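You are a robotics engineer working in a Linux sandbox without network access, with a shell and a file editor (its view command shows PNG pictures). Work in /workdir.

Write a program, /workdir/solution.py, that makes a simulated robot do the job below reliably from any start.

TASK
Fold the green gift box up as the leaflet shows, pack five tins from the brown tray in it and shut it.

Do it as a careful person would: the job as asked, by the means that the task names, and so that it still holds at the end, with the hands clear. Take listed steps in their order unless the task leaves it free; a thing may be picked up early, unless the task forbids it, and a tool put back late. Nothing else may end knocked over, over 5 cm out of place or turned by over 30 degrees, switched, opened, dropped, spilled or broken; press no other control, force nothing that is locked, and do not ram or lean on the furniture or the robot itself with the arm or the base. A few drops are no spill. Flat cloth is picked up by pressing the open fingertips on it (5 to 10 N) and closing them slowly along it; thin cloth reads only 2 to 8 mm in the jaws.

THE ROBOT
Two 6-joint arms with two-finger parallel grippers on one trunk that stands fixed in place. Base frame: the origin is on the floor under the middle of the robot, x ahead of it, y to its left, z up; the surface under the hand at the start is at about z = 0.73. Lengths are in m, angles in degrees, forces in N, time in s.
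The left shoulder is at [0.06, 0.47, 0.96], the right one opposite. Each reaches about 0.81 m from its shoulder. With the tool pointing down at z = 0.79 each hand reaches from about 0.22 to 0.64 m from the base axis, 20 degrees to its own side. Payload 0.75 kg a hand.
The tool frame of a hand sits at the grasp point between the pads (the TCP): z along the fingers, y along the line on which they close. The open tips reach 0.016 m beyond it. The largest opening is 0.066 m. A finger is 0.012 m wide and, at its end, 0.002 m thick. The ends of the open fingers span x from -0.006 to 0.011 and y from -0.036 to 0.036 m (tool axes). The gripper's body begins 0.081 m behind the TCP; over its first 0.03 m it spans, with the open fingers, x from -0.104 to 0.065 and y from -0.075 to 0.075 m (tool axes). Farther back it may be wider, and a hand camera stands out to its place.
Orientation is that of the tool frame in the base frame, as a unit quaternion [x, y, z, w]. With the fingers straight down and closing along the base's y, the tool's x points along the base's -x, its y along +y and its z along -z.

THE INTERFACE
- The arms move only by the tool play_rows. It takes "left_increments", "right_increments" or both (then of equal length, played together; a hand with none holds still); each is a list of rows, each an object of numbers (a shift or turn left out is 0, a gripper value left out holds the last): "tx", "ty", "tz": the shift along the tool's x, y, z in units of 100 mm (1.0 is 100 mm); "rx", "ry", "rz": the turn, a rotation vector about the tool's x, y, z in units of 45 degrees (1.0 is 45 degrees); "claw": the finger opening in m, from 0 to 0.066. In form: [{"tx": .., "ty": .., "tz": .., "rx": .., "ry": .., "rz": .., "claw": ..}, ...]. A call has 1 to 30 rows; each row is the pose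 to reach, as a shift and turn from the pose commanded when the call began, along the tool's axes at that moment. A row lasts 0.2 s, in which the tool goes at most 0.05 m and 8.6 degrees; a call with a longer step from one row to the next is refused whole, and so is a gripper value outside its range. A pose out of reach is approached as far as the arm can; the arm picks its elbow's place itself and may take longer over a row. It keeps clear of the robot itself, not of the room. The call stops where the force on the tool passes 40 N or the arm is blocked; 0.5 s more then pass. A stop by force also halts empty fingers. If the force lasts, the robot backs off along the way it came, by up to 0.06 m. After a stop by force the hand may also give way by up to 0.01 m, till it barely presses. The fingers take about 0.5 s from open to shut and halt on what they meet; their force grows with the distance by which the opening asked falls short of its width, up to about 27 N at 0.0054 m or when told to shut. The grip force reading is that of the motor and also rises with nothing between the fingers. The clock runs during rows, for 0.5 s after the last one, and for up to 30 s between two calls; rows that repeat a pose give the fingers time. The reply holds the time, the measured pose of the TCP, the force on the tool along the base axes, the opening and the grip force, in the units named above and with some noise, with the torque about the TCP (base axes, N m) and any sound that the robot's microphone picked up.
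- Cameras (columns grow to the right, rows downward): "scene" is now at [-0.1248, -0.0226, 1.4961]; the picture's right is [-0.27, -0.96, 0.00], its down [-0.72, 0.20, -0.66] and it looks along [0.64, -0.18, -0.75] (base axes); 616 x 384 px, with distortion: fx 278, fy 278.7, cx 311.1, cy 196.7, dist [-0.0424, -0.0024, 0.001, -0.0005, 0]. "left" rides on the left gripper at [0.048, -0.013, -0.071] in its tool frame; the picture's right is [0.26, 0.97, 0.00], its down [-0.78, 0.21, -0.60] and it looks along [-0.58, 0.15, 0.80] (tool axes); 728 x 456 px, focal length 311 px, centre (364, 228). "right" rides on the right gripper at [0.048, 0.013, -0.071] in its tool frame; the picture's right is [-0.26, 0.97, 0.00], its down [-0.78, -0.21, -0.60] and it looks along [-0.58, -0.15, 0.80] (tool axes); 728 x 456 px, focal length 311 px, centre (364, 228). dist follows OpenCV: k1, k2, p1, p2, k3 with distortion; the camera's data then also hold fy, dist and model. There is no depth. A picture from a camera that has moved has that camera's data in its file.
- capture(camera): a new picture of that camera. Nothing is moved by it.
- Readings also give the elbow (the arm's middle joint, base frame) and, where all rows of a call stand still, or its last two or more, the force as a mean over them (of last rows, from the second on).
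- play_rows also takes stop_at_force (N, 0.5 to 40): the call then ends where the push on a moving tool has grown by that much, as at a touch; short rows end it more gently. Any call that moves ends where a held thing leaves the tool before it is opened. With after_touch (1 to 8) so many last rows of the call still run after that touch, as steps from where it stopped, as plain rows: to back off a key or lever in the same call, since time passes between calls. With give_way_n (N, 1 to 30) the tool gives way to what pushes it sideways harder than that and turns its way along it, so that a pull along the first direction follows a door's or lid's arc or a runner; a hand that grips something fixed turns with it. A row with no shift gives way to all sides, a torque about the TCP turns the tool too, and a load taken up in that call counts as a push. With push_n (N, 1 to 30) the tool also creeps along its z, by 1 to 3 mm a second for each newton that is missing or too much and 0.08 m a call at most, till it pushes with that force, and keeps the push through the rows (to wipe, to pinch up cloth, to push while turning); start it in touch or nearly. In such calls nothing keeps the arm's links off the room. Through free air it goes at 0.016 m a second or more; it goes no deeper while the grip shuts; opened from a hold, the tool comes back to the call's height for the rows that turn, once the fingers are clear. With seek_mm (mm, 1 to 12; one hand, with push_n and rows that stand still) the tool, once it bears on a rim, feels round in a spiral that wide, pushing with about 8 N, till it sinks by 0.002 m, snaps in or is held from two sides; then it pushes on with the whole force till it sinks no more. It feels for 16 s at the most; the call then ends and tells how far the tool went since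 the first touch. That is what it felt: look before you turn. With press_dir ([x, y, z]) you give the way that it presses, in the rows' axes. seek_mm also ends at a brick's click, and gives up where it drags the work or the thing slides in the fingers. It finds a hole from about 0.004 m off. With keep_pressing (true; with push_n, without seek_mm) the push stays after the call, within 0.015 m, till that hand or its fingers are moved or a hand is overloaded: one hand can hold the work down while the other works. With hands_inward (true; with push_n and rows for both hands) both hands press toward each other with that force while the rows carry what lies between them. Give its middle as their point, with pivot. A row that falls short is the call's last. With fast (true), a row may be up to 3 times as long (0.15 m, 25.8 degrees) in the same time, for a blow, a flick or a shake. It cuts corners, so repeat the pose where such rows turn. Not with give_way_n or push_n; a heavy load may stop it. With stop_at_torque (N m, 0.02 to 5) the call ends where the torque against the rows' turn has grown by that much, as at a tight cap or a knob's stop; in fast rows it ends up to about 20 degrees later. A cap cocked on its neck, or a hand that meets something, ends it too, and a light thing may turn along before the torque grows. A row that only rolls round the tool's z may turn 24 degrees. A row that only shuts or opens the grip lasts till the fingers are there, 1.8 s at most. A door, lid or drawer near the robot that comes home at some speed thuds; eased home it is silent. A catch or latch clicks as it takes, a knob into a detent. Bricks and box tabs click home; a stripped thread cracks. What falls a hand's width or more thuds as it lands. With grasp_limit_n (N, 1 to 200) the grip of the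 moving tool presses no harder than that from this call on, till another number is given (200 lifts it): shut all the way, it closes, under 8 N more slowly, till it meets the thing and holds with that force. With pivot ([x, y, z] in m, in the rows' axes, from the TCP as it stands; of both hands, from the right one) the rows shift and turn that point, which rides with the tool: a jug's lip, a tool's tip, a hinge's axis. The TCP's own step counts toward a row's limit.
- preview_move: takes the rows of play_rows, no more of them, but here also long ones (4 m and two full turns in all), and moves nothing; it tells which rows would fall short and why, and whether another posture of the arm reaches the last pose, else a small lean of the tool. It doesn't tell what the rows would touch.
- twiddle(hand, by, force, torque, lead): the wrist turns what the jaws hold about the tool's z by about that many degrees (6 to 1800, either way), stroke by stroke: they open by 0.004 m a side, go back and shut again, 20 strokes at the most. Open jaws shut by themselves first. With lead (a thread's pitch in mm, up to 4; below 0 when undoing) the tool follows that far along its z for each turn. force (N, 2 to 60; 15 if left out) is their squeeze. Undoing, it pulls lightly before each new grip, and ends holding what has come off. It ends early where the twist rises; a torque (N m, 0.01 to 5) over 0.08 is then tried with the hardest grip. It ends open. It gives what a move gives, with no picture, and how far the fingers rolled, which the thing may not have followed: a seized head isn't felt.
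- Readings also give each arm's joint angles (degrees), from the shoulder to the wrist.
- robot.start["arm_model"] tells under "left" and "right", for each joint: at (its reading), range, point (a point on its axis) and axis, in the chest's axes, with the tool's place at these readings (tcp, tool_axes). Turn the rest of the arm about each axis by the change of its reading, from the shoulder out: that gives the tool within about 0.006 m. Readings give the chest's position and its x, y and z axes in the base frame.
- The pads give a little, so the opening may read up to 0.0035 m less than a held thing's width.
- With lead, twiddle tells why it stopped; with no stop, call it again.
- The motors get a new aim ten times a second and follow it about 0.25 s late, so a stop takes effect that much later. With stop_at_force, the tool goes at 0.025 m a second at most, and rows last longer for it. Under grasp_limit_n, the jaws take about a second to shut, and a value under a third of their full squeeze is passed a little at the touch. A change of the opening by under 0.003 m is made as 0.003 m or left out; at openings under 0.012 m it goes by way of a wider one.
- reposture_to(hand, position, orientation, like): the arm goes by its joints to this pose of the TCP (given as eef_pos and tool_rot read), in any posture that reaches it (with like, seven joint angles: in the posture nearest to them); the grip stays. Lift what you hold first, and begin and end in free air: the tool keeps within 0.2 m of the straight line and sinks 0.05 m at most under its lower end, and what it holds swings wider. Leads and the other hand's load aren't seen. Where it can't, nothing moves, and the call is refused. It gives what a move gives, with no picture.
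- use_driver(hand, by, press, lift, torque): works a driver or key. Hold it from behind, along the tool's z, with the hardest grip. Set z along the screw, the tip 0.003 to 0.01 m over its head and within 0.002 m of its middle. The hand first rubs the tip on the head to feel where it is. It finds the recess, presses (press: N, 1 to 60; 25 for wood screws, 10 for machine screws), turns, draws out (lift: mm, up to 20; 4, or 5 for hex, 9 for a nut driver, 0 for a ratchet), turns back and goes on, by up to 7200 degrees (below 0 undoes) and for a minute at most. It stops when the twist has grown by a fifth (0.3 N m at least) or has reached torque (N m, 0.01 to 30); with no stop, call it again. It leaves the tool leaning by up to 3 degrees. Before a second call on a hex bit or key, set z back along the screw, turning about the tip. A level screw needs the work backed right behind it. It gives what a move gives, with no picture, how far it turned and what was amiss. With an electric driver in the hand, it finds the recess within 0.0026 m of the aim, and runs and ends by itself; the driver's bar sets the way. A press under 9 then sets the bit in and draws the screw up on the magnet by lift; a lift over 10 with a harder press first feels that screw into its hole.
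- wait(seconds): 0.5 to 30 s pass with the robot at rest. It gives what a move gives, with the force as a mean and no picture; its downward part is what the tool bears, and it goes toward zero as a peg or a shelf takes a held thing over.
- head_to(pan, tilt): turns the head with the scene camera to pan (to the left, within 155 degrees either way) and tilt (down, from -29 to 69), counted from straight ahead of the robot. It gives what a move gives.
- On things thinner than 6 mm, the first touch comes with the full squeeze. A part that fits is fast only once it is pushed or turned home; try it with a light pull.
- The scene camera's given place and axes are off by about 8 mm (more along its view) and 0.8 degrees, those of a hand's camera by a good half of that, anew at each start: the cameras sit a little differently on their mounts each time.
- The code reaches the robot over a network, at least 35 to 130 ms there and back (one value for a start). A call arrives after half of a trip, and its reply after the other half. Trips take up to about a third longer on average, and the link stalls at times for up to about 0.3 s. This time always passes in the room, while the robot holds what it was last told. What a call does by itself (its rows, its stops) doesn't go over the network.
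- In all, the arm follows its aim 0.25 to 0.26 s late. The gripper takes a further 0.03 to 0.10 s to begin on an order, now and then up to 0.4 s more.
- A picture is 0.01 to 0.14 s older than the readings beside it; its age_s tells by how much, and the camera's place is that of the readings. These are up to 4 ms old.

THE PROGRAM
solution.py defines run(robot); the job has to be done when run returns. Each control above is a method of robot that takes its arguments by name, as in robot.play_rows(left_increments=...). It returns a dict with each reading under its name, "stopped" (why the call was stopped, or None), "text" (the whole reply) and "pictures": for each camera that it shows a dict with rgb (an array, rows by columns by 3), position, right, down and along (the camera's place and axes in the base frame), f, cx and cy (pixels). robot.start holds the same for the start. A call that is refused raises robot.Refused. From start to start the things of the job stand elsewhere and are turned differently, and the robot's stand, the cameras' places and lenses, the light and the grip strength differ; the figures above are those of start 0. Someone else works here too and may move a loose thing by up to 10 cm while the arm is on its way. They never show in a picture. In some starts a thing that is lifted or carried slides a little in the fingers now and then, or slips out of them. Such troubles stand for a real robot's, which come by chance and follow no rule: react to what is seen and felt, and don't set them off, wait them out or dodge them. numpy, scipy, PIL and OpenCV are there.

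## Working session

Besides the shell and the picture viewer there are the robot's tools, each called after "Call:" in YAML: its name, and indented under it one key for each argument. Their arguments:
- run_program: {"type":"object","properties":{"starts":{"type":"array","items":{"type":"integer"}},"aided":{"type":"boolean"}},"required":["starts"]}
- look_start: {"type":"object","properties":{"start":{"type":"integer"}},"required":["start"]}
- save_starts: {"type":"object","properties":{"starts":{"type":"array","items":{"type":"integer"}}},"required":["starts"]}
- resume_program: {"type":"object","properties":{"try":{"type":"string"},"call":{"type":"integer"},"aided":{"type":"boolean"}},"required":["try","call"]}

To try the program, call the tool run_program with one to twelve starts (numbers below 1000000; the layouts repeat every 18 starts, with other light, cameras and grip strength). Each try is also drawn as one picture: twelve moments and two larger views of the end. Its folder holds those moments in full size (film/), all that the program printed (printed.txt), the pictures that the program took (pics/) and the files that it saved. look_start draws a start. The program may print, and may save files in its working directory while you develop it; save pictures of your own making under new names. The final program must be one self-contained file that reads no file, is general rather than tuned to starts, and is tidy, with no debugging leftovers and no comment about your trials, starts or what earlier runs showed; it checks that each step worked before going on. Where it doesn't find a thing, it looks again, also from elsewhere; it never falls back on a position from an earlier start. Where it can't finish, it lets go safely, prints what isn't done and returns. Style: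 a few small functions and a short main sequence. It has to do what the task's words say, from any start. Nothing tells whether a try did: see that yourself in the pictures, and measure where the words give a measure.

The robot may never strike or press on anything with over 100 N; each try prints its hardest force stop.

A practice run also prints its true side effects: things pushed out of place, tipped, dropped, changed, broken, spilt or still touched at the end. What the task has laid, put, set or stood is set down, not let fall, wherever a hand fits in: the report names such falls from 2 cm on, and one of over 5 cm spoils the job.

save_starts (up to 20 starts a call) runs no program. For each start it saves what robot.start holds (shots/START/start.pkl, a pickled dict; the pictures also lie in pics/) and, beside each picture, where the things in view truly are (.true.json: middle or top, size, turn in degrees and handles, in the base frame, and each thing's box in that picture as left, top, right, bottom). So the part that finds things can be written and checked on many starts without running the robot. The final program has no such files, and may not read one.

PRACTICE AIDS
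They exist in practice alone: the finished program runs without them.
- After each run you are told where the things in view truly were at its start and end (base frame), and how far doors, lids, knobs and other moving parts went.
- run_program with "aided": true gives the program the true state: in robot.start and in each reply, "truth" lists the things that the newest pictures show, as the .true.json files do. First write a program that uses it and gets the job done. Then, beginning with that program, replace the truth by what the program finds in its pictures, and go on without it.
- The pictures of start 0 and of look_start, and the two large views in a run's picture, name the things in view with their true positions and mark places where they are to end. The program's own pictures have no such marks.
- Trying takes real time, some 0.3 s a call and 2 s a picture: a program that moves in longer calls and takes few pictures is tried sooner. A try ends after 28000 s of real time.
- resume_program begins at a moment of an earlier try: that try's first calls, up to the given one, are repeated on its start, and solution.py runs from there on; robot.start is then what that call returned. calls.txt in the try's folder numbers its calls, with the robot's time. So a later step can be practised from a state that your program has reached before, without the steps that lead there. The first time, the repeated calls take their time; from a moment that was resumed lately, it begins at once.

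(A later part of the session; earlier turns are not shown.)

```bash
cd /workdir && cat src/f_lid.py src/h_setup.py dev/harness.py dev/all.py
```

```text
# ---------------------------------------------------------------- back wall and lid

BOTTOM_HOLDS = hold_ways((u, -33, -90 * way + aside, lean * way) for aside in (0, -20, 20) for u in (-35, 0)
                         for way, lean in ((1, 18), (-1, 18), (1, 8), (-1, 8)))
RIM_HOLDS = hold_ways(((u, -87, -90 * way + aside, lean * way, 50) for aside in (0, -15, 15) for lean in (35, 42)
                       for u in (-35, 35, 0) for way in (1, -1)), (0, -10, 90))


def back_ways(box):
    wings = [Grip(box, name, lean * far, yaw, along * far) for name, far in (("far wing", 1), ("near wing", -1))
             for lean in (42, 32) for along in (0, 22) for yaw in (90, -90)]
    return {grip: [grip.lookout(), *(grip.fork(90, 0, 18, 2, back=back) for back in (box.state["back"], 30, 55, 75))]
            for grip in wings}


def raise_back(rig):
    """Lifts the lid by a wing, so that the back wall comes up, while the other hand holds the bottom down."""
    arm = rig.left
    for _ in range(4):
        if rig.box.slope("lid") > 20:
            return
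        hold_for(rig, rig.right, BOTTOM_HOLDS, 18, back_ways(rig.box))
        grip = approach(rig, arm, back_ways(rig.box))
        rig.box.loose = {"back": (0, 60), "lid": (-10, 40)}
        take(rig, arm, grip)
        if arm.holds():
            follow(rig, arm, [grip.fork(90, 0, 18, 2, back=back) for back in np.linspace(rig.box.state["back"], 75, 7)[1:]])
            rig.wait(15)
            lead(rig, arm, *[grip.fork(90, 0, 18, 2, back=back) for back in (65, 55, 45)], free=False)
            rig.box.state["back"] = 40
        release(rig, arm, 30)
        rig.move(arm, shift(z=50) @ arm.pose(), claw=66, pace=25)
        let_go(rig, rig.right, 120)
        survey(rig, rig.right)
    raise Failed("the back wall does not come up")


def behind_lid(box, slope, u, yaw, lean):
    """Shut fingers behind the lid's far end: against its corner while it leans back, later with their tips on it."""
    def outside(along):
        return apply(box.frame("lid", {"back": min(slope, 90), "lid": max(slope - 90, 0)}), (u, 141.5 + along, 0))

    tilt, face = abs(lean) * DEG, (90 - abs(lean) + (11 if lean > 0 else 20)) * DEG
    touch = outside(174) - 24 * np.array([0, np.cos(face), np.sin(face)]) if slope * DEG < face else outside(150)
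    middle = touch + 5 * np.array([0, np.cos(tilt), -np.sin(tilt)]) * np.clip((180 - abs(lean) - slope) / 20, -1, 1)
    return shift(*middle) @ turn(z=yaw) @ turn(y=180 + lean)


def lid_ways(box):
    slope = box.slope("lid")
    return {way: [shift(0, 25, 60) @ behind_lid(box, slope, *way),
                  *(behind_lid(box, each, *way) for each in np.linspace(slope, 180, 7))]
            for way in ((u, 90 * way, lean * way) for lean in (22, 32, 12) for u in (30, -30, 55) for way in (1, -1))}


def lower_lid(rig):
    """One hand pushes the lid over. The other holds the front wall down and then tucks the flap in."""
    left, right = rig.arms
    held = hold_for(rig, right, RIM_HOLDS, 14, lid_ways(rig.box))
    way = reach_for(rig, left, lid_ways(rig.box), claw=10)
    slope, frame = rig.box.slope("lid"), rig.box.pose()

    def push(*slopes):
        rig.move(left, *[frame @ behind_lid(rig.box, each, *way) for each in slopes], free=False)
        tell(rig, left, 'l')
        tell(rig, right, 'lid')

    lead(rig, left, shift(0, 25) @ behind_lid(rig.box, slope, *way), claw=10, pace=15)
    push(*np.linspace(slope, 149, 12))
    lead(rig, right, shift(z=8) @ held, shift(0, -32, 14) @ held, free=False)
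    push(156, 163)
    rig.box.state.update(back=90, lid=71)
    rig.box.loose = {"lid": (60, 78)}
    survey(rig, right)
    lead(rig, right, shift(0, 7, 17) @ held, free=False, pace=5)
    tell(rig, right, 'lid')
    push(167, 171, 171)
    lead(rig, right, shift(0, -20, 25) @ held, shift(0, -40, 100) @ held, free=False, pace=15)
    push(176)
    bear_on(rig, left, inv(rig.box.pose()) @ frame @ behind_lid(rig.box, 180, *way), 16)
    tell(rig, left, 'lid')
    rig.wait(25)
    let_go(rig, left)


def shut_lid(rig):
    for _ in range(4):
        with attempt():
            lower_lid(rig)
        stand_back(rig)
        rig.wait(20)
        view = rig.look()
        rig.box.state.update(back=89, lid=89)
        rig.box.measure([view], 10)
        print('  shut?', rig.box.mismatch([view]), rig.box.slope("lid"))
        if rig.box.mismatch([view]) < 1.5 and rig.box.slope("lid") > 173:
            return
        rig.box.state.update(back=55, lid=45)
        rig.box.loose = {"back": (10, 90), "lid": (0, 90)}
        survey(rig)
    raise Failed("the lid does not stay shut")


# ---------------------------------------------------------------- getting ready

def learn_arm(rig, arm, place):
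    """Looks at the blank from several postures and learns the arm's errors from that."""
    shots = []
    for v, yaw, lean_x, lean_y, height in ((60, 10, 0, 5, 250), (0, 60, -20, 30, 150), (120, 110, 15, 20, 200),
                                           (-60, 150, 20, 35, 170), (-90, 90, 0, 45, 130), (-40, 40, 20, 10, 140),
                                           (200, -10, -15, -15, 170), (220, -60, 0, -5, 220), (0, -20, 0, 30, 190)):
        for extra in range(0, 50, 5):
            target = apply(on_table(*place), (0, v if arm.side > 0 else v / 3 - 80, 0))
            pose = hand(*target, -yaw * arm.side, lean_x, (lean_y + extra) * arm.side)
            pose = pose @ shift(z=height / pose[2, 2])
            pose[0, 3] = np.clip(pose[0, 3], 290, 400)
            if arm.solve(shift(10, -10 * arm.side) @ pose) is not None:
                rig.swing(arm, arm.solve(pose), claw=66)
                rig.wait(0.5)
                picture = rig.robot.capture(camera=arm.name)["pictures"][arm.name]
                shots.append((arm.q, View(picture), picture))
                break
    return calibrate(arm, shots, place)




def turn_head(rig, aside=0):
    if rig.aside != aside:
        rig.robot.head_to(pan=12 + aside, tilt=52)
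        rig.aside = aside
        rig.wait(0.5)


def look_for_blank(rig):
    for aside in (0, 20, -20, 45, -45):
        turn_head(rig, aside)
        place = find_blank(rig)
        if place is not None:
            return place
    raise Failed("the flat box is not to be seen")


def get_ready(rig):
    """Finds the blank and what stands around it, and learns the errors of arms and cameras."""
    for arm in rig.arms:
        rig.swing(arm, arm.solve(parked(arm)))
    place = look_for_blank(rig)
    for arm in rig.arms:
        for _ in range(3):
            found = learn_arm(rig, arm, place)
            print(arm.name, found, abs(arm.errors / ARM_SPREAD).max().round(1))
            rig.swing(arm, arm.solve(parked(arm)))
            before, place = place, look_for_blank(rig)
            if norm(place - before) < 3 and sum(found[1:]) > 300:
                break
            arm.errors *= 0
        else:
            raise Failed(f"the {arm.name} hand's camera does not find the flat box")
    rig.box = Box(place)
    rig.room = Room(rig.look(), rig.box)


# ---------------------------------------------------------------- the job

def raise_sides(rig):
    for name in sorted(SIDES, key=lambda name: -room_for(rig, rig.left, bend_ways(rig.box, name))):
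        raise_panel(rig, name, 77, 137, 25)


def raise_wings(rig):
    for name in ("far wing", "near wing"):
        raise_panel(rig, name, 86, 160, 25)


def raise_flap(rig):
    raise_panel(rig, "flap", 72, 137, 25)


STEPS = [(get_ready, "finding the box"), (raise_sides, "raising the sides"), (fold_ears, "turning the ears in"),
         (fold_front, "locking the front wall"), (raise_wings, "raising the lid's wings"),
         (raise_flap, "raising the lid's flap"), (raise_back, "raising the back wall"),
         (pack_tins, "packing the tins"), (shut_lid, "shutting the lid")]


def carry_out(rig, step):
    """Tries the step up to four times, with a fresh look at the box after each setback."""
    for _ in range(4):
        try:
            if rig.box:
                look_over(rig)
            step(rig)
            return True
        except (Failed, rig.robot.Refused) as why:
            print("Setback:", why)
            stand_back(rig)
    return False


def run(robot):
    rig = Rig(robot)
    for number, (step, _) in enumerate(STEPS):
        if not carry_out(rig, step):
            print("Not done:", ", ".join(name for _, name in STEPS[number:]))
            return
    print("The box is folded, packed and shut.")
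import pickle as _pk, base64 as _b64, traceback as _tb
np.set_printoptions(suppress=True,linewidth=200,precision=1)
class Spy:
    def __init__(s,r): s.r=r; s.n=0; s.start=r.start; s.Refused=r.Refused; s.truth={}; s.both={}; s.pics=[]; s.tag=''; s.trace=[]
    def __getattr__(s,k):
        f=getattr(s.r,k)
        def g(**kw):
            r=f(**kw); s.n+=1
            if 'time' in r: s.t=r['time']
            if s.n-G.get('since',0)>G.get('budget',260): raise RuntimeError('step too long')
            for line in r['text'].split('\n'):
                if any(w in line.lower() for w in('sound','heard','click','thud','short')): print('   !!',s.n,line[:200])
                if 'out of reach' in line and G.get('strict',0): raise RuntimeError(line)
            if k=='capture':
                s.truth={t['name'].replace('green gift box','').strip() or 'box':t for t in r.get('truth') or []}
                s.both.update(s.truth); c=kw['camera']; p=r['pictures'][c]; name=f'v{s.n:04d}_{c}_{s.tag}'
                cv2.imwrite(name+'.jpg',np.asarray(p['rgb'])[...,::-1],[1,95])
                rig=G.get('rig'); arm={'left':rig.left,'right':rig.right}.get(c)
                v=View({**p,'rgb':np.zeros((4,4,3))})
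                s.pics.append((name,{a:b for a,b in p.items() if a!='rgb'},arm.pose()@arm.camera_mount() if arm else v.pose@nudge(rig.head_errors),r.get('truth'),[(a.pose(),a.width) for a in rig.arms],dict(rig.box.state) if rig.box else None,G.pop('ask',None)))
            return r
        return g
G={}
def mark(name,**extra):
    rig=G['rig']; G.update(extra,since=rig.robot.n)
    st=dict(arms=[a.__dict__ for a in rig.arms],rig={k:_enc(v) for k,v in rig.__dict__.items() if k not in('robot','left','right','arms','reply')},G={k:(('obj',type(v).__name__,{a:b for a,b in v.__dict__.items() if b is not rig}) if type(v).__name__ in('Box','Room') else v) for k,v in G.items() if k!='rig'},n=rig.robot.n)
    _pk.dump(st,open(f'state_{name}.pkl','wb')); print('MARK',name,'call',rig.robot.n,'t',getattr(rig.robot,'t',0))
def snap(tag,*cams):
    rig=G['rig']; rig.robot.tag=tag; T={}
    for c in cams or ('scene',): rig.robot.capture(camera=c); T.update(rig.robot.truth)
    rig.robot.tag=''
    ab=lambda k:''.join(w[0] for w in k.split()).upper()
    print(rig.robot.n,tag,T.get('box',{}).get('centre'),T.get('box',{}).get('yaw'),T.get('box',{}).get('tilt'),' '.join(f"{ab(k)}={t['now']:.0f}" for k,t in sorted(T.items()) if abs(t.get('now',0))>0.5))
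    return T
def where(arm,B,tag=''):
    p=inv(B)@arm.pose(); e=between(arm.nominal(arm.q),arm.aim)
    print('   ',tag,arm.name,p[:3,3],'z',np.round(p[:3,2]*100),'w',round(arm.width,1),'F',G['rig'].reply[arm.name+'_contact_force'],'grip',G['rig'].reply[arm.name+'_finger_force'],'q',(arm.q/DEG).round().astype(int)[3:],'dq',(arm.q-arm.goal)/DEG)
_play=Rig.play
def _traced(self,arm,path,claws=None,free=True,**o):
    try: _play(self,arm,path,claws,free,**o)
    finally:
        r=self.reply; self.robot.trace.append(dict(n=self.robot.n,arm=arm.name,q=arm.q,aimq=arm.solve_nominal(arm.aim,arm.q),goal=arm.goal,way=arm.way,free=free,F=r[arm.name+'_contact_force'],T=r[arm.name+'_torque'],stopped=r['stopped'],pose=arm.pose(),w=arm.width))
Rig.play=_traced
def run(robot):
    spy=Spy(robot); rig=G['rig']=Rig(spy)
    if STATE:
        st=_pk.loads(_b64.b64decode(STATE))
        for a,d in zip(rig.arms,st['arms']): a.__dict__.update(d)
        rig.__dict__.update({k:_dec(v) for k,v in st['rig'].items()}); spy.n=st['n']; rig.reply=robot.start
        for k,v in st['G'].items():
            if isinstance(v,tuple) and len(v)==3 and isinstance(v[0],str) and v[0]=='obj':
                o=object.__new__(globals()[v[1]]); o.__dict__.update(v[2]); v=o
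            G[k]=v
    try: experiment(rig)
    except Exception: print('EXC',' > '.join(f'{f.name}:{f.lineno}' for f in _tb.extract_tb(__import__('sys').exc_info()[2])),_tb.format_exc().strip().split('\n')[-1])
    _pk.dump(spy.pics,open('pics.pkl','wb'))
    _pk.dump(spy.trace,open('trace.pkl','wb'))
    print(' '*2500+'.')
TN={'front':'front wall','rim':'wall top','lining':'inner wall','back':'back wall','lid':'lid','flap':'lid flap'}
for _a,_b in(('near','left'),('far','right')):
    for _n in('side','front ear','back ear'): TN[f'{_a} {_n}']=f'{_b} {_n}'
    TN[f'{_a} wing']=f'{_b} lid wing'
def report(box,n=None,T=None):
    T=G['rig'].robot.truth if T is None else T
    print('      est',np.array([box.state[k] for k in('x','y','yaw')]),' '.join(f"{k}={box.state[k]:.0f}/{T.get(TN[k],{}).get('now',np.nan):.0f}"+(f'({n[k]})' if n else '') for k in TN if abs(box.state[k])>0.5 or abs(T.get(TN[k],{}).get('now',0))>1),sum(n.values()) if n else '')
def see(tag,box,loose=(),cams=('right',),slid=4):
    rig=G['rig']; rig.robot.tag=tag; T={}; V=[]
    for c in cams: V.append(rig.look({'left':rig.left,'right':rig.right}.get(c))); T.update(rig.robot.truth)
    rig.robot.tag=''; n=box.measure(V,loose,slid); print(rig.robot.n,tag,end=''); report(box,n,T); return T


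def _enc(v): return ('obj',type(v).__name__,v.__dict__) if type(v).__name__ in('Box','Room') else v
def _dec(v):
    if isinstance(v,tuple) and len(v)==3 and isinstance(v[0],str) and v[0]=='obj':
        o=object.__new__(globals()[v[1]]); o.__dict__.update(v[2]); return o
    return v
def tell(rig,arm,tag,grip=None):
    P=inv(rig.box.pose()@(grip.crease@shift(z=-1.5) if grip else np.eye(4)))@arm.pose(); tips=apply(P,[(0,arm.width/2,0),(0,-arm.width/2,0)])
    tips=tips[np.argsort(tips[:,0])][:,::2] if grip else tips
    ang=''
    if not grip: tips=np.r_[tips[np.argmax(tips[:,1])],(inv(rig.box.pose())[:3,:3]@between(arm.pose(arm.goal),arm.pose())[:3])].round().astype(int)
    if tag in G.get('snaps',()):
        rig.robot.tag=tag; rig.robot.capture(camera=arm.name); rig.robot.tag=''; T=rig.robot.truth
        ang=' '.join(f"{''.join(w[0] for w in k.split()) if ' ' in k else k}={T[TN[k]]['now']:.0f}" for k in TN if TN[k] in T and abs(T[TN[k]]['now']-rig.box.state[k])>3)
    if tag[:4]=='bear' and not G.get('verbose'): return
    if tag[:2]=='f[' and not G.get('verbose'): return
    if tag=='curl' and not ang: return
    if tag=='curl': print('            ',ang); return
    print(f".  {rig.robot.n} {tag:6}",np.round(tips,1).tolist(),'w',round(arm.width,1),'g',rig.reply[arm.name+'_finger_force'],'F',np.round(rig.reply[arm.name+'_contact_force']).astype(int),ang)
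_survey=survey
def survey(rig,arm=None,slid=6.0):
    loose=dict(rig.box.loose); G['ask']=(loose,slid); rig.robot.tag='s'; rig.robot.both={}; r=_survey(rig,arm,slid); rig.robot.tag=''; T=rig.robot.both; box=rig.box
    b=T.get('box'); e=b and box.place()-[b['centre'][0]*1000,b['centre'][1]*1000,b['yaw']]
    if b: e=e-G.setdefault('off',e)
    ang=' '.join(f"{k}={box.state[k]:.0f}/{T.get(TN[k],{}).get('now',np.nan):.0f}" for k in TN if k in loose or abs(box.state[k]-T.get(TN[k],{}).get('now',box.state[k]))>5)
    odd=max(rig.misses)>1.5 or (b and abs(e).max()>2.5)
    print(('' if ang or odd else '.')+f' {rig.robot.n} see',box.place().round(),*(('err',e,'mis',np.array(rig.misses)) if odd else ()),ang)
    return r
_choose=choose
def choose(rig,arm,ways):
    way,q=_choose(rig,arm,ways); print('. choose',arm.name,list(ways).index(way),way if isinstance(way,tuple) else '','room',leeway(rig,arm,rig.box.pose()@np.array(ways[way]))[0].max().round(),(q/DEG).round()[3:]); return way,q
_slide=slide_box
def slide_box(rig,place):
    print('SLIDE',rig.box.place(),'->',place); return _slide(rig,place)
import contextlib as _cl
@_cl.contextmanager
def attempt():
    try: yield
    except Failed as e: print('ATTEMPT FAILED',G['rig'].robot.n,e)
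_stand=stand_back
def stand_back(rig):
    snap('back','left','right','scene'); _stand(rig)
def experiment(rig):
    for i,(step,name) in enumerate(STEPS):
        if i<G.get('next',0): continue
        if not carry_out(rig,step): print('NOT DONE',name); break
        mark(step.__name__.split('_')[1],next=i+1)
    snap('end')
```

```bash
cd /workdir && cat runs/060_start7/printed.txt | cut -c1-220 | head -60
```

```text
left [112, 244, 205, 206, 120, 136, 133, 154, 150, 255] 1.4
right [112, 170, 238, 264, 255, 324, 233, 174, 152, 170] 2.5
MARK ready call 64 t 90.8
. 65 see [406. 248. -15.] 
. choose left 10  room 15.0 [12. 55. 68.]
. 68 see [406. 248. -15.] 
.  75 sq     [[-50.6, 1.1], [12.1, 3.5]] w 62.7 g 10.4 F [-5  4 24] 
.  76 sq     [[-49.7, 9.6], [12.2, 3.6]] w 62.2 g 9.8 F [-7  6 25] 
.  77 sq     [[-47.5, 17.3], [12.4, 3.4]] w 61.4 g 9.4 F [-10   8  29] 
.  78 sq     [[-41.4, 28.2], [13.5, 4.0]] w 60.0 g 10.1 F [-13   8  29] 
.  79 sq     [[-31.8, 38.5], [14.2, 4.2]] w 57.4 g 9.2 F [-15  10  31] 
 84 see [416. 244. -15.] near side=21/21
. choose left 10  room 5.0 [14. 57. 66.]
.  86 in     [[-47.2, 2.4], [-4.3, 12.3]] w 44.0 g 0.2 F [-4  2  4] 
.  89 roll   [[16.5, 27.4], [18.0, 25.9]] w 2.1 g 27.1 F [-10   6   4] 
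 95 see [408. 246. -15.] near side=80/80
SLIDE [408.5 245.9 -14.8] -> [315.  285.5   5. ]
Setback: the left hand has no room
98 back [0.424, 0.255, 0.732] -15.0 0 LS=80
. 102 see [409. 246. -15.] 
SLIDE [408.9 245.6 -14.7] -> [315.  285.5   5. ]
Setback: the left hand has no room
105 back [0.424, 0.255, 0.732] -15.0 0 LS=80
. 106 see [409. 245. -15.] 
SLIDE [408.9 245.5 -14.7] -> [315.  285.5   5. ]
Setback: the left hand has no room
109 back [0.424, 0.255, 0.732] -15.0 0 LS=80
. 110 see [409. 246. -15.] 
SLIDE [408.9 245.6 -14.7] -> [315.  285.5   5. ]
Setback: the left hand has no room
113 back [0.424, 0.255, 0.732] -15.0 0 LS=80
NOT DONE raising the sides
114 end [0.424, 0.255, 0.732] -15.0 0 LS=80
                                                                                                                                                                                                                            
```

```bash
cd /workdir && sed -n '/MARK front/,$p' runs/060_start5/printed.txt | grep -v '^\. choose' | cut -c1-200 | head -120
```

```text
MARK front call 389 t 682.9
. 390 see [319. 180.  30.] 
SLIDE [319.3 179.7  29.6] -> [400.  182.   27.5]
. 393 see [317. 179.  29.] 
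.  394 in     [[-5.7, 35.6], [11.6, 35.7]] w 17.3 g 0.0 F [-4  3  3] 
. 400 see [395. 178.  27.] 
. 403 see [396. 178.  27.] 
.  411 sq     [[-40.8, 0.2], [21.8, 2.2]] w 62.6 g 9.7 F [ 2  1 23] 
.  412 sq     [[-40.1, 8.6], [21.8, 2.7]] w 62.2 g 9.8 F [ 6 -1 24] 
.  413 sq     [[-23.4, 12.8], [20.9, 2.5]] w 45.4 g 0.1 F [ 0 -3 21] 
 418 see [395. 178.  27.] far wing=0/0
.  426 sq     [[-42.2, 0.3], [21.2, 2.5]] w 63.5 g 9.8 F [ 5  2 20] 
.  427 sq     [[-41.3, 8.8], [21.2, 2.4]] w 62.8 g 9.6 F [ 4  1 22] 
.  428 sq     [[-24.5, 13.1], [20.1, 2.8]] w 45.8 g 0.1 F [ 0 -3 20] 
 433 see [396. 178.  28.] far wing=0/0
.  439 sq     [[-42.0, 0.4], [21.0, 2.6]] w 63.0 g 9.5 F [ 7  0 22] 
.  440 sq     [[-40.8, 9.0], [21.2, 2.7]] w 62.3 g 9.7 F [ 8  0 15] 
.  441 sq     [[-24.6, 13.3], [19.7, 2.8]] w 45.5 g 0.0 F [ 1 -4 17] 
 446 see [397. 179.  28.] far wing=0/0
.  451 sq     [[-41.4, 0.4], [20.2, 2.5]] w 61.7 g 9.6 F [ 3  2 19] 
.  452 sq     [[-40.6, 8.5], [20.2, 2.6]] w 61.1 g 9.7 F [ 6  0 20] 
.  453 sq     [[-26.6, 13.4], [19.5, 2.7]] w 47.3 g 0.1 F [ 1 -2 19] 
 458 see [396. 178.  29.] far wing=0/0
.  463 sq     [[-41.2, 0.3], [21.3, 2.5]] w 62.6 g 9.4 F [ 0  1 20] 
.  464 sq     [[-40.3, 8.3], [21.5, 2.4]] w 62.0 g 9.7 F [ 5  0 22] 
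.  465 sq     [[-24.0, 13.0], [20.4, 2.7]] w 45.6 g 0.0 F [ 2 -2 19] 
 470 see [396. 177.  29.] far wing=0/0
.  476 sq     [[-41.0, 0.2], [21.0, 2.4]] w 62.0 g 9.8 F [ 3  1 19] 
.  477 sq     [[-40.1, 8.6], [21.0, 2.5]] w 61.4 g 9.5 F [ 8 -1 18] 
.  478 sq     [[-23.9, 12.9], [20.6, 2.7]] w 45.7 g 0.1 F [ 0 -3 20] 
 483 see [394. 176.  30.] far wing=0/0
.  491 sq     [[-41.8, 0.1], [21.6, 2.3]] w 63.4 g 9.5 F [ 3  1 20] 
.  492 sq     [[-41.3, 8.6], [21.2, 2.5]] w 62.8 g 10.1 F [ 6  0 20] 
.  493 sq     [[-24.2, 13.0], [20.2, 2.8]] w 45.6 g 0.1 F [ 1 -3 18] 
 498 see [395. 177.  30.] far wing=0/0
.  503 sq     [[-40.7, 0.3], [20.9, 2.3]] w 61.6 g 10.0 F [ 5  0 21] 
.  504 sq     [[-39.5, 8.7], [21.2, 2.6]] w 61.0 g 9.5 F [ 8 -1 17] 
.  505 sq     [[-24.9, 13.4], [20.7, 2.7]] w 46.9 g 0.1 F [ 3 -4 16] 
 510 see [393. 176.  31.] far wing=0/0
.  515 sq     [[-41.6, 0.2], [20.6, 2.6]] w 62.2 g 9.2 F [ 6  1 22] 
.  516 sq     [[-40.7, 8.4], [20.4, 2.5]] w 61.4 g 10.2 F [ 5  1 18] 
.  517 sq     [[-26.4, 13.3], [19.3, 2.8]] w 46.9 g 0.1 F [ 0 -2 16] 
 522 see [395. 177.  31.] far wing=0/0
.  528 sq     [[-42.4, 0.2], [21.0, 2.4]] w 63.4 g 10.0 F [ 5  1 22] 
.  529 sq     [[-41.4, 8.5], [21.0, 2.6]] w 62.6 g 9.9 F [ 4  1 22] 
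.  530 sq     [[-24.2, 12.9], [19.6, 2.9]] w 44.9 g 0.0 F [ 3 -2 16] 
 535 see [395. 176.  31.] far wing=0/1
.  541 sq     [[-41.0, 0.3], [21.5, 2.5]] w 62.5 g 9.9 F [ 6 -1 22] 
.  542 sq     [[-40.0, 8.5], [21.5, 2.4]] w 61.8 g 9.6 F [ 6  0 18] 
.  543 sq     [[-24.4, 13.0], [19.9, 2.8]] w 45.4 g 0.0 F [ 0 -3 16] 
 548 see [395. 177.  32.] far wing=0/1
.  556 sq     [[-40.9, 0.0], [21.4, 2.3]] w 62.3 g 9.8 F [ 5  0 22] 
.  557 sq     [[-39.9, 8.9], [21.4, 2.6]] w 61.6 g 9.2 F [ 8  0 17] 
.  558 sq     [[-25.7, 13.4], [20.5, 2.8]] w 47.4 g 0.2 F [ 3 -3 17] 
 563 see [394. 176.  32.] far wing=1/1
Setback: the far wing does not come up
566 back [0.39, 0.19, 0.732] 33.0 0 LBE=82 LS=89 RBE=83 RLW=1 RS=89
. 570 see [396. 176.  32.] 
. 573 see [394. 176.  32.] 
.  579 sq     [[-41.5, 0.2], [20.6, 2.4]] w 62.2 g 9.6 F [ 4  2 24] 
.  580 sq     [[-40.5, 8.7], [20.6, 2.6]] w 61.4 g 9.7 F [ 8  0 16] 
.  581 sq     [[-37.7, 17.1], [20.8, 2.8]] w 60.2 g 10.1 F [ 5  2 16] 
.  582 sq     [[-29.6, 23.6], [15.4, 3.2]] w 49.4 g 9.2 F [10  4 22] 
.  583 sq     [[-16.9, 28.6], [18.1, 3.1]] w 43.4 g 0.1 F [ 6  4 21] 
 588 see [389. 171.  34.] far wing=10/14
. 591 see [390. 170.  34.] 
.  592 in     [[-45.3, 2.2], [-8.4, 10.6]] w 37.9 g 0.0 F [ 3 -1  4] 
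.  595 roll   [[3.1, 37.3], [4.5, 35.9]] w 2.0 g 33.2 F [0 1 3] 
 600 see [410. 184.  34.] far wing=66/66
. 603 see [409. 184.  34.] 
.  604 in     [[-17.9, 21.5], [2.4, 26.2]] w 20.9 g 0.1 F [2 0 4] 
.  606 roll   [[16.4, 19.4], [17.7, 18.1]] w 1.9 g 32.9 F [ 0 -2  4] 
.  607 over   [[25.8, 13.0], [29.6, 9.3]] w 5.3 g 14.8 F [ 4  4 16] 
.  609 top    [[29.7, 10.4], [57.3, 10.7]] w 27.6 g 0.0 F [-1  0  1] 
 614 see [400. 177.  39.] far wing=78/77
. 617 see [400. 178.  39.] 
.  618 in     [[-13.3, 25.5], [3.9, 29.1]] w 17.6 g 0.1 F [2 0 3] 
.  620 roll   [[16.7, 19.6], [17.9, 18.3]] w 1.8 g 33.0 F [-3  3  4] 
.  621 over   [[23.0, 13.3], [27.1, 9.2]] w 5.8 g 14.4 F [ 0  6 16] 
.  623 top    [[23.6, 12.5], [52.2, 12.4]] w 28.6 g 0.2 F [-2  2  8] 
 628 see [398. 172.  43.] far wing=87/85
SLIDE [397.7 172.1  43. ] -> [446. 191.  10.]
 631 see [396. 172.  42.] err [-2.6  0.6  0.4] mis [0.3] 
.  632 in     [[-3.2, 32.1], [14.1, 32.4]] w 17.3 g 0.1 F [ 1 -2  4] 
 638 see [447. 192.  10.] err [-2.5  1.   0.8] mis [0.4] 
. 641 see [448. 191.  10.] 
.  648 sq     [[-41.3, 0.0], [18.9, 2.4]] w 60.2 g 9.4 F [-5  1 21] 
.  649 sq     [[-40.6, 8.6], [18.7, 2.7]] w 59.6 g 9.4 F [-5  1 20] 
EXC run:1854 > experiment:1916 > carry_out:1785 > raise_wings:1766 > raise_panel:1279 > pinch_up:1225 > lead:1000 > move:311 > _traced:1840 > play:271 > g:1810 RuntimeError: step too long
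                                                                                                                                                                                                        
```

```bash
cd /workdir && cat tmp/pin.py && python3 tmp/pin.py 60
```

```text
import re,sys,glob
for d in sorted(glob.glob(f'/workdir/runs/{sys.argv[1]}*')):
    cur=[];k=0;line={};fk=[]
    for l in open(d+'/printed.txt'):
        m=re.match(r'\.\s+(\d+) (sq|in|roll)\s+\[\[(\S+), (\S+)\], \[(\S+), (\S+)\]\] w (\S+) g (\S+) F \[(.*)\]',l)
        if m: cur.append(m.groups()); continue
        if cur and ' see ' in l:
            r=re.findall(r'(\w+ side|lining|\w+ wing|flap)=(\S+)',l)[:1]
            if r:
                n,v=r[0]
                if cur[0][1]=='sq':
                    t='P'+str(sum(float(c[7])>=3 for c in cur[1:]))
                    if len(sys.argv)>2: print(d[-2:],cur[0][0],'x',cur[0][4],'z',cur[0][3],cur[0][5],'Fz',cur[0][8].split()[2],' '.join(f'{c[6]}/{float(c[7]):.0f}' for c in cur),n,v)
                else: t='B'+('' if float(cur[-1][6])>0.8 else 'x')
                line.setdefault(n,[]).append(f'{t}>{v}')
            cur=[]
    print(d.split('start')[-1],' | '.join(''.join(w[0] for w in n.split()).upper()+' '+' '.join(v) for n,v in line.items()))
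```

```bash
cd /workdir && sed -n '/MARK ready/,/MARK sides/p' runs/060_start14/printed.txt | cut -c1-200 | head -70; sed -n '/MARK front/,$p' runs/060_start14/printed.txt | cut -c1-200 | head -40
```

```text
MARK ready call 64 t 93.8
. 65 see [336. 125.  23.] 
. choose left 2  room 20.0 [-0. 56. 28.]
. 68 see [336. 125.  23.] 
.  76 sq     [[-49.6, -0.2], [15.4, 2.6]] w 65.1 g 9.5 F [ 6 -1 22] 
.  77 sq     [[-49.0, 8.7], [15.3, 2.6]] w 64.6 g 9.8 F [ 7 -4 19] 
.  78 sq     [[-31.6, 13.7], [14.6, 3.0]] w 47.4 g 0.0 F [ 1 -5 20] 
 83 see [334. 125.  23.] far side=0/0
. choose left 2  room 20.0 [-0. 56. 27.]
.  91 sq     [[-49.5, 0.2], [14.2, 2.6]] w 63.8 g 10.3 F [ 8 -6 20] 
.  92 sq     [[-48.8, 9.3], [14.1, 3.0]] w 63.2 g 10.2 F [ 5 -3 24] 
.  93 sq     [[-30.8, 13.1], [13.5, 2.9]] w 45.4 g 0.0 F [ 1 -5 21] 
 98 see [333. 124.  23.] far side=0/0
. choose left 2  room 20.0 [-0. 56. 27.]
.  105 sq     [[-49.4, -0.1], [14.4, 2.4]] w 63.9 g 10.0 F [ 7 -4 22] 
.  106 sq     [[-48.7, 8.8], [14.6, 2.7]] w 63.6 g 9.7 F [ 6 -4 23] 
.  107 sq     [[-30.1, 13.0], [14.3, 3.0]] w 45.6 g 0.1 F [ 0 -4 24] 
 112 see [330. 123.  23.] far side=0/0
. choose left 2  room 21.0 [-0. 56. 26.]
.  118 sq     [[-49.7, -0.2], [14.8, 2.6]] w 64.6 g 9.3 F [ 4 -1 22] 
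.  119 sq     [[-49.1, 9.0], [14.7, 2.9]] w 64.1 g 9.7 F [ 4 -2 22] 
.  120 sq     [[-31.8, 13.5], [13.9, 2.9]] w 46.9 g 0.1 F [-1 -2 25] 
 125 see [327. 123.  23.] far side=0/0
. choose left 2  room 21.0 [-0. 55. 26.]
.  133 sq     [[-49.7, -0.2], [14.4, 2.6]] w 64.1 g 9.6 F [ 7 -4 23] 
.  134 sq     [[-49.3, 8.7], [14.0, 2.7]] w 63.6 g 9.9 F [ 6 -4 23] 
.  135 sq     [[-31.1, 13.5], [13.1, 3.1]] w 45.4 g 0.0 F [-1 -3 24] 
 140 see [324. 123.  24.] far side=0/0
. choose left 2  room 21.0 [-0. 55. 25.]
.  147 sq     [[-49.7, -0.2], [12.9, 2.4]] w 62.7 g 9.7 F [ 5 -2 22] 
.  148 sq     [[-49.2, 8.8], [12.9, 2.7]] w 62.4 g 9.6 F [ 3 -2 22] 
.  149 sq     [[-33.2, 13.7], [12.5, 3.0]] w 46.9 g 0.1 F [-1 -2 21] 
 154 see [324. 122.  24.] far side=0/0
. choose left 2  room 21.0 [-0. 55. 25.]
.  160 sq     [[-50.3, 0.1], [13.2, 2.6]] w 63.6 g 10.0 F [ 3 -2 20] 
.  161 sq     [[-49.7, 8.8], [13.1, 2.7]] w 63.1 g 9.7 F [ 8 -6 21] 
.  162 sq     [[-31.4, 12.9], [12.5, 2.6]] w 45.1 g 0.0 F [ 0 -4 21] 
 167 see [321. 123.  24.] far side=0/0
. choose left 2  room 22.0 [-0. 55. 24.]
.  173 sq     [[-50.2, -0.2], [13.6, 2.5]] w 63.8 g 10.0 F [ 7 -4 19] 
.  174 sq     [[-49.4, 8.8], [13.5, 2.6]] w 63.2 g 10.0 F [ 6 -4 22] 
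.  175 sq     [[-31.6, 13.2], [12.9, 2.9]] w 45.7 g 0.1 F [ 0 -4 19] 
 180 see [320. 122.  24.] far side=0/0
. choose left 2  room 22.0 [-0. 55. 24.]
.  186 sq     [[-49.8, -0.1], [15.4, 2.6]] w 65.3 g 9.9 F [ 7 -3 23] 
.  187 sq     [[-49.1, 8.9], [15.5, 2.8]] w 64.8 g 9.6 F [ 6 -3 22] 
.  188 sq     [[-31.6, 13.6], [14.5, 2.9]] w 47.3 g 0.0 F [-1 -3 24] 
 193 see [317. 121.  25.] far side=1/0
. choose left 2  room 22.0 [-0. 55. 23.]
.  200 sq     [[-50.4, -0.3], [13.8, 2.4]] w 64.3 g 9.7 F [ 5 -2 24] 
.  201 sq     [[-49.5, 8.7], [14.0, 2.6]] w 63.8 g 10.2 F [ 5 -4 26] 
.  202 sq     [[-47.2, 17.7], [14.0, 3.1]] w 62.9 g 9.9 F [ 5 -4 26] 
.  203 sq     [[-41.7, 28.4], [14.0, 3.1]] w 61.2 g 9.7 F [ 1  0 28] 
.  204 sq     [[-35.7, 35.9], [7.5, 3.8]] w 53.9 g 6.2 F [ 4  0 27] 
 209 see [316. 120.  25.] far side=17/19
. choose left 2  room 19.0 [-0. 55. 23.]
.  210 in     [[-49.2, 0.3], [-6.6, 10.3]] w 43.7 g 0.0 F [ 1 -1  4] 
.  213 roll   [[23.3, 28.1], [24.6, 26.7]] w 1.9 g 32.9 F [-4  6  4] 
 218 see [315. 120.  25.] far side=68/68
. choose left 2  room 21.0 [-0. 55. 22.]
.  219 in     [[-20.8, 27.4], [-0.9, 32.0]] w 20.4 g 0.0 F [0 1 3] 
.  221 roll   [[20.5, 23.6], [21.8, 22.3]] w 1.9 g 33.3 F [-1  5  5] 
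 227 see [314. 120.  26.] far side=81/80
Setback: the far side does not come up
230 back [0.318, 0.109, 0.732] 25.0 0 LS=1 RBE=-1 RFE=-1 RS=80
. 234 see [315. 120.  26.] 
SLIDE [314.7 120.4  25.7] -> [373.  323.   37.5]
. choose left 2  room 25.0 [-0. 55. 22.]
. 237 see [315. 120.  26.] 
.  238 in     [[-10.9, 31.8], [5.6, 34.5]] w 16.8 g 0.1 F [2 0 3] 
MARK front call 528 t 871.4
. 529 see [344. 113.  35.] 
SLIDE [344.  113.   34.8] -> [382.  116.   22.5]
. choose left 8  room 20.0 [-5. 39. 19.]
. 532 see [343. 114.  35.] 
.  534 in     [[-5.9, 33.4], [11.3, 33.5]] w 17.2 g 0.1 F [-2  3 -2] 
. 540 see [380. 114.  23.] 
. choose left 13  room 23.0 [ 7. 60. 36.]
. 543 see [380. 114.  23.] 
.  549 sq     [[-42.0, 0.4], [21.1, 2.6]] w 63.1 g 9.1 F [ 6  0 22] 
.  550 sq     [[-40.9, 9.2], [20.9, 2.9]] w 62.2 g 10.2 F [ 8 -2 22] 
.  551 sq     [[-22.4, 13.2], [21.0, 3.1]] w 44.5 g 0.0 F [ 1 -4 21] 
 556 see [380. 114.  23.] far wing=0/0
. choose left 13  room 23.0 [ 7. 60. 35.]
.  563 sq     [[-41.8, 0.6], [21.1, 2.8]] w 62.9 g 9.8 F [ 2  0 22] 
.  564 sq     [[-40.7, 9.0], [21.2, 3.1]] w 62.2 g 9.7 F [ 7 -2 20] 
.  565 sq     [[-23.6, 13.6], [20.9, 3.3]] w 45.7 g 0.1 F [ 2 -4 21] 
 570 see [378. 112.  24.] far wing=0/0
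. choose left 13  room 23.0 [ 7. 60. 34.]
.  575 sq     [[-41.8, 0.7], [20.8, 2.8]] w 62.6 g 9.6 F [ 4 -1 23] 
.  576 sq     [[-41.0, 9.1], [20.6, 2.8]] w 61.9 g 10.3 F [ 6 -3 21] 
.  577 sq     [[-23.9, 13.4], [20.6, 3.0]] w 45.7 g 0.1 F [ 1 -2 24] 
 582 see [376. 111.  25.] far wing=0/0
. choose left 12  room 20.0 [ 8. 58. 35.]
. 585 see [376. 111.  25.] 
.  593 sq     [[-42.5, 0.4], [21.5, 2.8]] w 64.1 g 9.5 F [ 4  0 20] 
.  594 sq     [[-41.2, 8.9], [21.7, 2.9]] w 63.2 g 9.5 F [ 5  0 21] 
.  595 sq     [[-25.1, 13.6], [21.1, 3.0]] w 47.4 g 0.0 F [-1 -3 20] 
 600 see [376. 111.  26.] far wing=0/0
. choose left 12  room 20.0 [ 7. 58. 34.]
.  606 sq     [[-41.7, 0.7], [21.0, 2.9]] w 62.7 g 9.3 F [ 5  0 26] 
.  607 sq     [[-40.7, 8.5], [21.3, 2.7]] w 62.2 g 10.3 F [ 3  0 23] 
.  608 sq     [[-24.0, 13.3], [20.9, 2.9]] w 46.1 g 0.1 F [-3 -2 24] 
 613 see [374. 110.  26.] far wing=1/0
. choose left 12  room 20.0 [ 7. 58. 33.]
.  619 sq     [[-41.6, 0.5], [21.3, 2.7]] w 62.9 g 10.0 F [ 3 -1 22] 
.  620 sq     [[-40.6, 9.2], [21.3, 2.9]] w 62.2 g 10.0 F [ 6 -2 22] 
.  621 sq     [[-24.3, 13.3], [20.5, 3.2]] w 45.9 g 0.1 F [-2 -3 26] 
 626 see [374. 110.  27.] far wing=0/0
. choose left 12  room 20.0 [ 7. 58. 32.]
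```

```bash
cd /workdir && python3 tmp/pin.py 060
```

```text
1 NS P4>21/21 B>80/80 | FS P1>0/0 P4>20/20 B>81/81 | L P4>8/9 B>32/33 B>51/52 | FW P4>26/24 B>93/91 | NW P4>27/26 B>101/99 | F P4>26/27 B>82/81
12 FS P4>17/19 B>80/80 | NS P4>22/21 B>81/81 | L P4>12/11 B>56/51 | FW P4>23/26 B>93/92 | NW P4>27/26 B>95/97 | F P4>27/25 B>82/81
14 FS P1>0/0 P1>0/0 P1>0/0 P1>0/0 P1>0/0 P1>0/0 P1>0/0 P1>0/0 P1>1/0 P4>17/19 B>68/68 B>81/80 | NS P4>12/17 B>66/66 B>82/81 | L P4>12/10 B>49/52 | FW P1>0/0 P1>0/0 P1>0/0 P1>0/0 P1>1/0 P1>0/0 P1>0/0 P1>0/0 P1>0/0 P1>0/0 P1>0/0 P1>0/0 P1>0/0 P1>0/0 P1>0/0 P1>0/0 P1>0/0
17 NS P2>9/9 Bx>9/9 P4>25/26 B>79/79 | FS P2>11/12 B>52/53 B>82/80 | L P3>9/8 Bx>10/9 P3>13/15 B>55/53 B>96/91 B>96/91 B>96/91 B>96/91 | FW P1>1/0 P1>1/0 P1>0/0 P1>1/1 P1>1/1 P2>11/12 B>46/46 B>75/74 B>94/93 | NW P4>26/25 B>101/99 B>101/89 | F P4>24/24 B>44/25 B>82/81
3 NS P1>0/0 P1>1/0 P1>1/0 P1>1/0 P2>3/3 P4>21/22 B>81/81 | FS P1>3/3 P4>18/20 B>82/80 | L P3>8/8 P3>14/13 B>52/49 B>96/90 B>96/90 B>96/90 | FW P4>19/22 B>93/92 | NW P1>1/0 P1>1/0 P1>3/1 P4>27/26 B>93/98 B>99/90 | F P4>23/24 B>82/81
5 FS P1>0/0 P1>0/1 P3>14/14 B>66/67 B>81/80 | NS P4>22/20 B>80/80 | L P4>15/10 B>57/53 | FW P1>0/0 P1>0/0 P1>0/0 P1>0/0 P1>0/0 P1>0/0 P1>0/0 P1>0/0 P1>0/0 P1>0/1 P1>0/1 P1>1/1 P3>10/14 B>66/66 B>78/77 B>87/85
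7 NS P4>21/21 B>80/80
9 FS P3>14/14 B>67/67 B>80/80 | NS P4>23/21 B>80/80 | L P4>13/13 B>56/54 | FW P1>5/5 P4>16/23 B>69/68 B>91/90 | NW P4>28/26 B>96/95 | F P4>27/24 B>82/81
```

```bash
cd /workdir && python3 tmp/pin.py 060 v | grep -v '|' | cut -c1-150 | awk '{k=$1" "$(NF-2)" "$(NF-1); if (c[k]++<3) print}'; for s in 1 3 5 7 9 12 14 17; do echo -n "$s full squeeze: "; grep -o 'roll .* g [0-9.]*' runs/060_start$s/printed.txt | awk '{print $NF}' | sort -n | tail -1; done
```

```text
t1 73 x 13.0 z 1.3 3.7 Fz 23 63.8/10 63.5/10 62.3/10 60.8/10 58.1/8 near side 21/21
t1 107 x 12.9 z 1.6 3.8 Fz 24 61.6/10 60.8/10 44.8/0 far side 0/0
t1 119 x 12.7 z 2.1 3.9 Fz 24 61.6/9 61.2/10 60.4/9 58.9/9 54.0/8 far side 20/20
t1 251 x 15.5 z 1.6 3.9 Fz 24 63.5/10 63.1/9 62.3/10 60.4/10 46.7/5 lining 8/9
t1 400 x 21.9 z 1.3 3.6 Fz 24 63.1/10 62.3/10 61.2/10 57.8/9 51.3/8 far wing 26/24
t1 443 x 19.6 z 1.5 3.7 Fz 22 60.8/9 60.4/10 59.3/9 57.0/10 52.8/9 near wing 27/26
t1 482 x 23.1 z -0.1 2.6 Fz 29 64.2/9 63.5/9 62.3/10 59.7/9 54.7/8 flap 26/27
12 86 x 13.7 z 1.5 3.5 Fz 24 62.9/10 62.3/10 61.6/9 59.7/9 55.5/8 far side 17/19
12 129 x 12.3 z 1.3 3.8 Fz 24 62.5/10 61.9/9 61.4/10 59.9/10 57.4/9 near side 22/21
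12 261 x 16.9 z 0.5 3.0 Fz 21 64.2/10 63.8/9 63.3/10 61.4/10 57.2/8 lining 12/11
12 420 x 21.1 z 1.5 3.5 Fz 22 62.1/10 61.4/9 60.2/10 57.4/10 52.8/9 far wing 23/26
12 468 x 20.7 z 1.4 3.8 Fz 23 62.3/10 61.7/10 60.6/10 58.1/10 54.0/9 near wing 27/26
12 505 x 21.3 z 0.4 2.8 Fz 28 62.3/10 61.7/10 60.6/10 58.1/11 54.1/8 flap 27/25
14 76 x 15.4 z -0.2 2.6 Fz 22 65.1/10 64.6/10 47.4/0 far side 0/0
14 91 x 14.2 z 0.2 2.6 Fz 20 63.8/10 63.2/10 45.4/0 far side 0/0
14 105 x 14.4 z -0.1 2.4 Fz 22 63.9/10 63.6/10 45.6/0 far side 0/0
14 252 x 13.6 z -0.0 2.6 Fz 27 62.6/10 61.9/10 61.2/10 59.7/10 47.4/9 near side 12/17
14 397 x 16.3 z 0.1 2.3 Fz 22 63.6/10 63.2/10 62.6/10 60.9/9 52.0/7 lining 12/10
14 549 x 21.1 z 0.4 2.6 Fz 22 63.1/9 62.2/10 44.5/0 far wing 0/0
14 563 x 21.1 z 0.6 2.8 Fz 22 62.9/10 62.2/10 45.7/0 far wing 0/0
14 575 x 20.8 z 0.7 2.8 Fz 23 62.6/10 61.9/10 45.7/0 far wing 0/0
17 73 x 11.1 z 0.7 3.1 Fz 22 60.5/10 59.7/11 58.9/12 44.1/0 near side 9/9
17 113 x 11.7 z 1.1 3.6 Fz 23 60.8/10 60.5/11 59.3/12 56.9/11 53.0/9 near side 25/26
17 144 x 15.1 z 0.8 3.1 Fz 23 64.7/12 64.0/11 63.2/12 45.2/0 far side 11/12
17 279 x 18.1 z 0.9 3.4 Fz 22 65.5/12 65.1/11 64.4/11 51.1/12 lining 9/8
17 307 x 16.2 z 1.0 3.5 Fz 21 63.6/10 62.8/11 51.9/8 49.5/12 lining 13/15
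17 435 x 20.8 z 1.3 3.4 Fz 23 62.0/10 61.2/11 46.8/0 far wing 1/0
17 447 x 21.6 z 1.3 3.4 Fz 24 62.8/12 62.0/11 47.2/0 far wing 1/0
17 460 x 20.8 z 1.2 3.4 Fz 26 62.4/10 61.6/11 46.0/0 far wing 0/0
17 577 x 20.6 z 1.3 3.6 Fz 19 62.0/9 61.2/11 60.1/10 56.9/10 52.6/8 near wing 26/25
17 613 x 21.9 z -0.1 2.7 Fz 27 62.8/10 62.0/11 60.8/10 56.9/12 51.5/9 flap 24/24
t3 86 x 11.7 z -0.8 1.6 Fz 22 62.3/9 61.9/9 45.8/0 near side 0/0
t3 101 x 11.0 z -0.9 1.6 Fz 25 62.3/10 61.9/10 46.0/0 near side 1/0
t3 114 x 12.5 z -0.6 1.7 Fz 22 63.0/10 62.6/10 46.0/1 near side 1/0
t3 213 x 16.3 z -1.2 1.5 Fz 23 64.9/9 64.4/10 46.2/0 far side 3/3
t3 226 x 14.8 z -1.3 1.6 Fz 18 64.6/9 64.2/10 63.0/9 61.2/10 50.6/6 far side 18/20
t3 367 x 17.3 z -0.3 2.0 Fz 23 64.6/10 64.4/10 63.5/9 58.2/7 lining 8/8
t3 398 x 14.6 z -0.2 2.3 Fz 19 61.6/7 60.5/10 57.0/8 49.2/13 lining 14/13
t3 512 x 22.4 z 0.1 2.1 Fz 18 62.8/10 62.1/10 61.0/10 56.8/8 49.7/8 far wing 19/22
t3 568 x 20.6 z -0.3 2.1 Fz 24 62.8/9 62.1/10 46.5/1 near wing 1/0
t3 582 x 19.4 z -0.3 2.0 Fz 29 61.9/10 61.2/10 46.0/0 near wing 1/0
t3 595 x 20.6 z 0.0 2.3 Fz 22 62.8/10 62.3/10 46.2/0 near wing 3/1
t3 644 x 20.6 z -1.4 1.0 Fz 31 62.1/9 61.4/10 60.3/10 58.0/10 51.3/8 flap 23/24
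t5 70 x 14.1 z -0.3 2.1 Fz 21 63.6/9 62.9/10 46.9/0 far side 0/0
t5 82 x 14.0 z -0.1 2.2 Fz 21 63.2/9 62.8/10 46.7/0 far side 0/1
t5 97 x 14.3 z -0.3 2.2 Fz 20 63.6/10 63.1/10 61.7/10 60.1/10 43.9/0 far side 14/14
t5 139 x 12.9 z -0.1 2.5 Fz 22 62.6/10 62.2/10 61.4/10 60.0/10 55.3/8 near side 22/20
t5 271 x 18.1 z -1.2 1.6 Fz 20 65.0/10 64.7/10 63.8/10 62.4/10 54.2/8 lining 15/10
t5 411 x 21.8 z 0.2 2.2 Fz 23 62.6/10 62.2/10 45.4/0 far wing 0/0
t5 426 x 21.2 z 0.3 2.5 Fz 20 63.5/10 62.8/10 45.8/0 far wing 0/0
t5 439 x 21.0 z 0.4 2.6 Fz 22 63.0/10 62.3/10 45.5/0 far wing 0/0
t7 75 x 12.1 z 1.1 3.5 Fz 24 62.7/10 62.2/10 61.4/9 60.0/10 57.4/9 near side 21/21
7 NS P4>21/21 B>80/80
t9 75 x 13.0 z 1.3 3.5 Fz 25 62.3/9 61.9/9 61.2/10 58.9/8 47.5/0 far side 14/14
t9 128 x 12.5 z 0.9 3.2 Fz 19 62.3/10 61.9/10 61.2/10 59.7/10 57.4/9 near side 23/21
t9 261 x 17.4 z 0.2 2.7 Fz 23 64.6/9 64.2/10 63.5/10 61.9/10 56.2/8 lining 13/13
t9 383 x 21.0 z 1.2 3.1 Fz 23 62.3/10 61.6/10 56.2/0 far wing 5/5
t9 395 x 21.2 z 1.3 3.2 Fz 24 62.3/10 61.6/10 60.0/10 53.6/7 47.1/3 far wing 16/23
t9 446 x 20.4 z 0.8 3.2 Fz 25 61.6/10 60.8/10 60.0/10 57.4/9 53.2/8 near wing 28/26
t9 478 x 22.6 z 0.3 2.8 Fz 27 63.8/10 63.1/9 61.9/10 59.3/10 50.2/8 flap 27/24
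1 full squeeze: 33.3
3 full squeeze: 33.4
5 full squeeze: 33.2
7 full squeeze: 27.1
9 full squeeze: 33.3
12 full squeeze: 33.4
14 full squeeze: 33.3
17 full squeeze: 25.3
```

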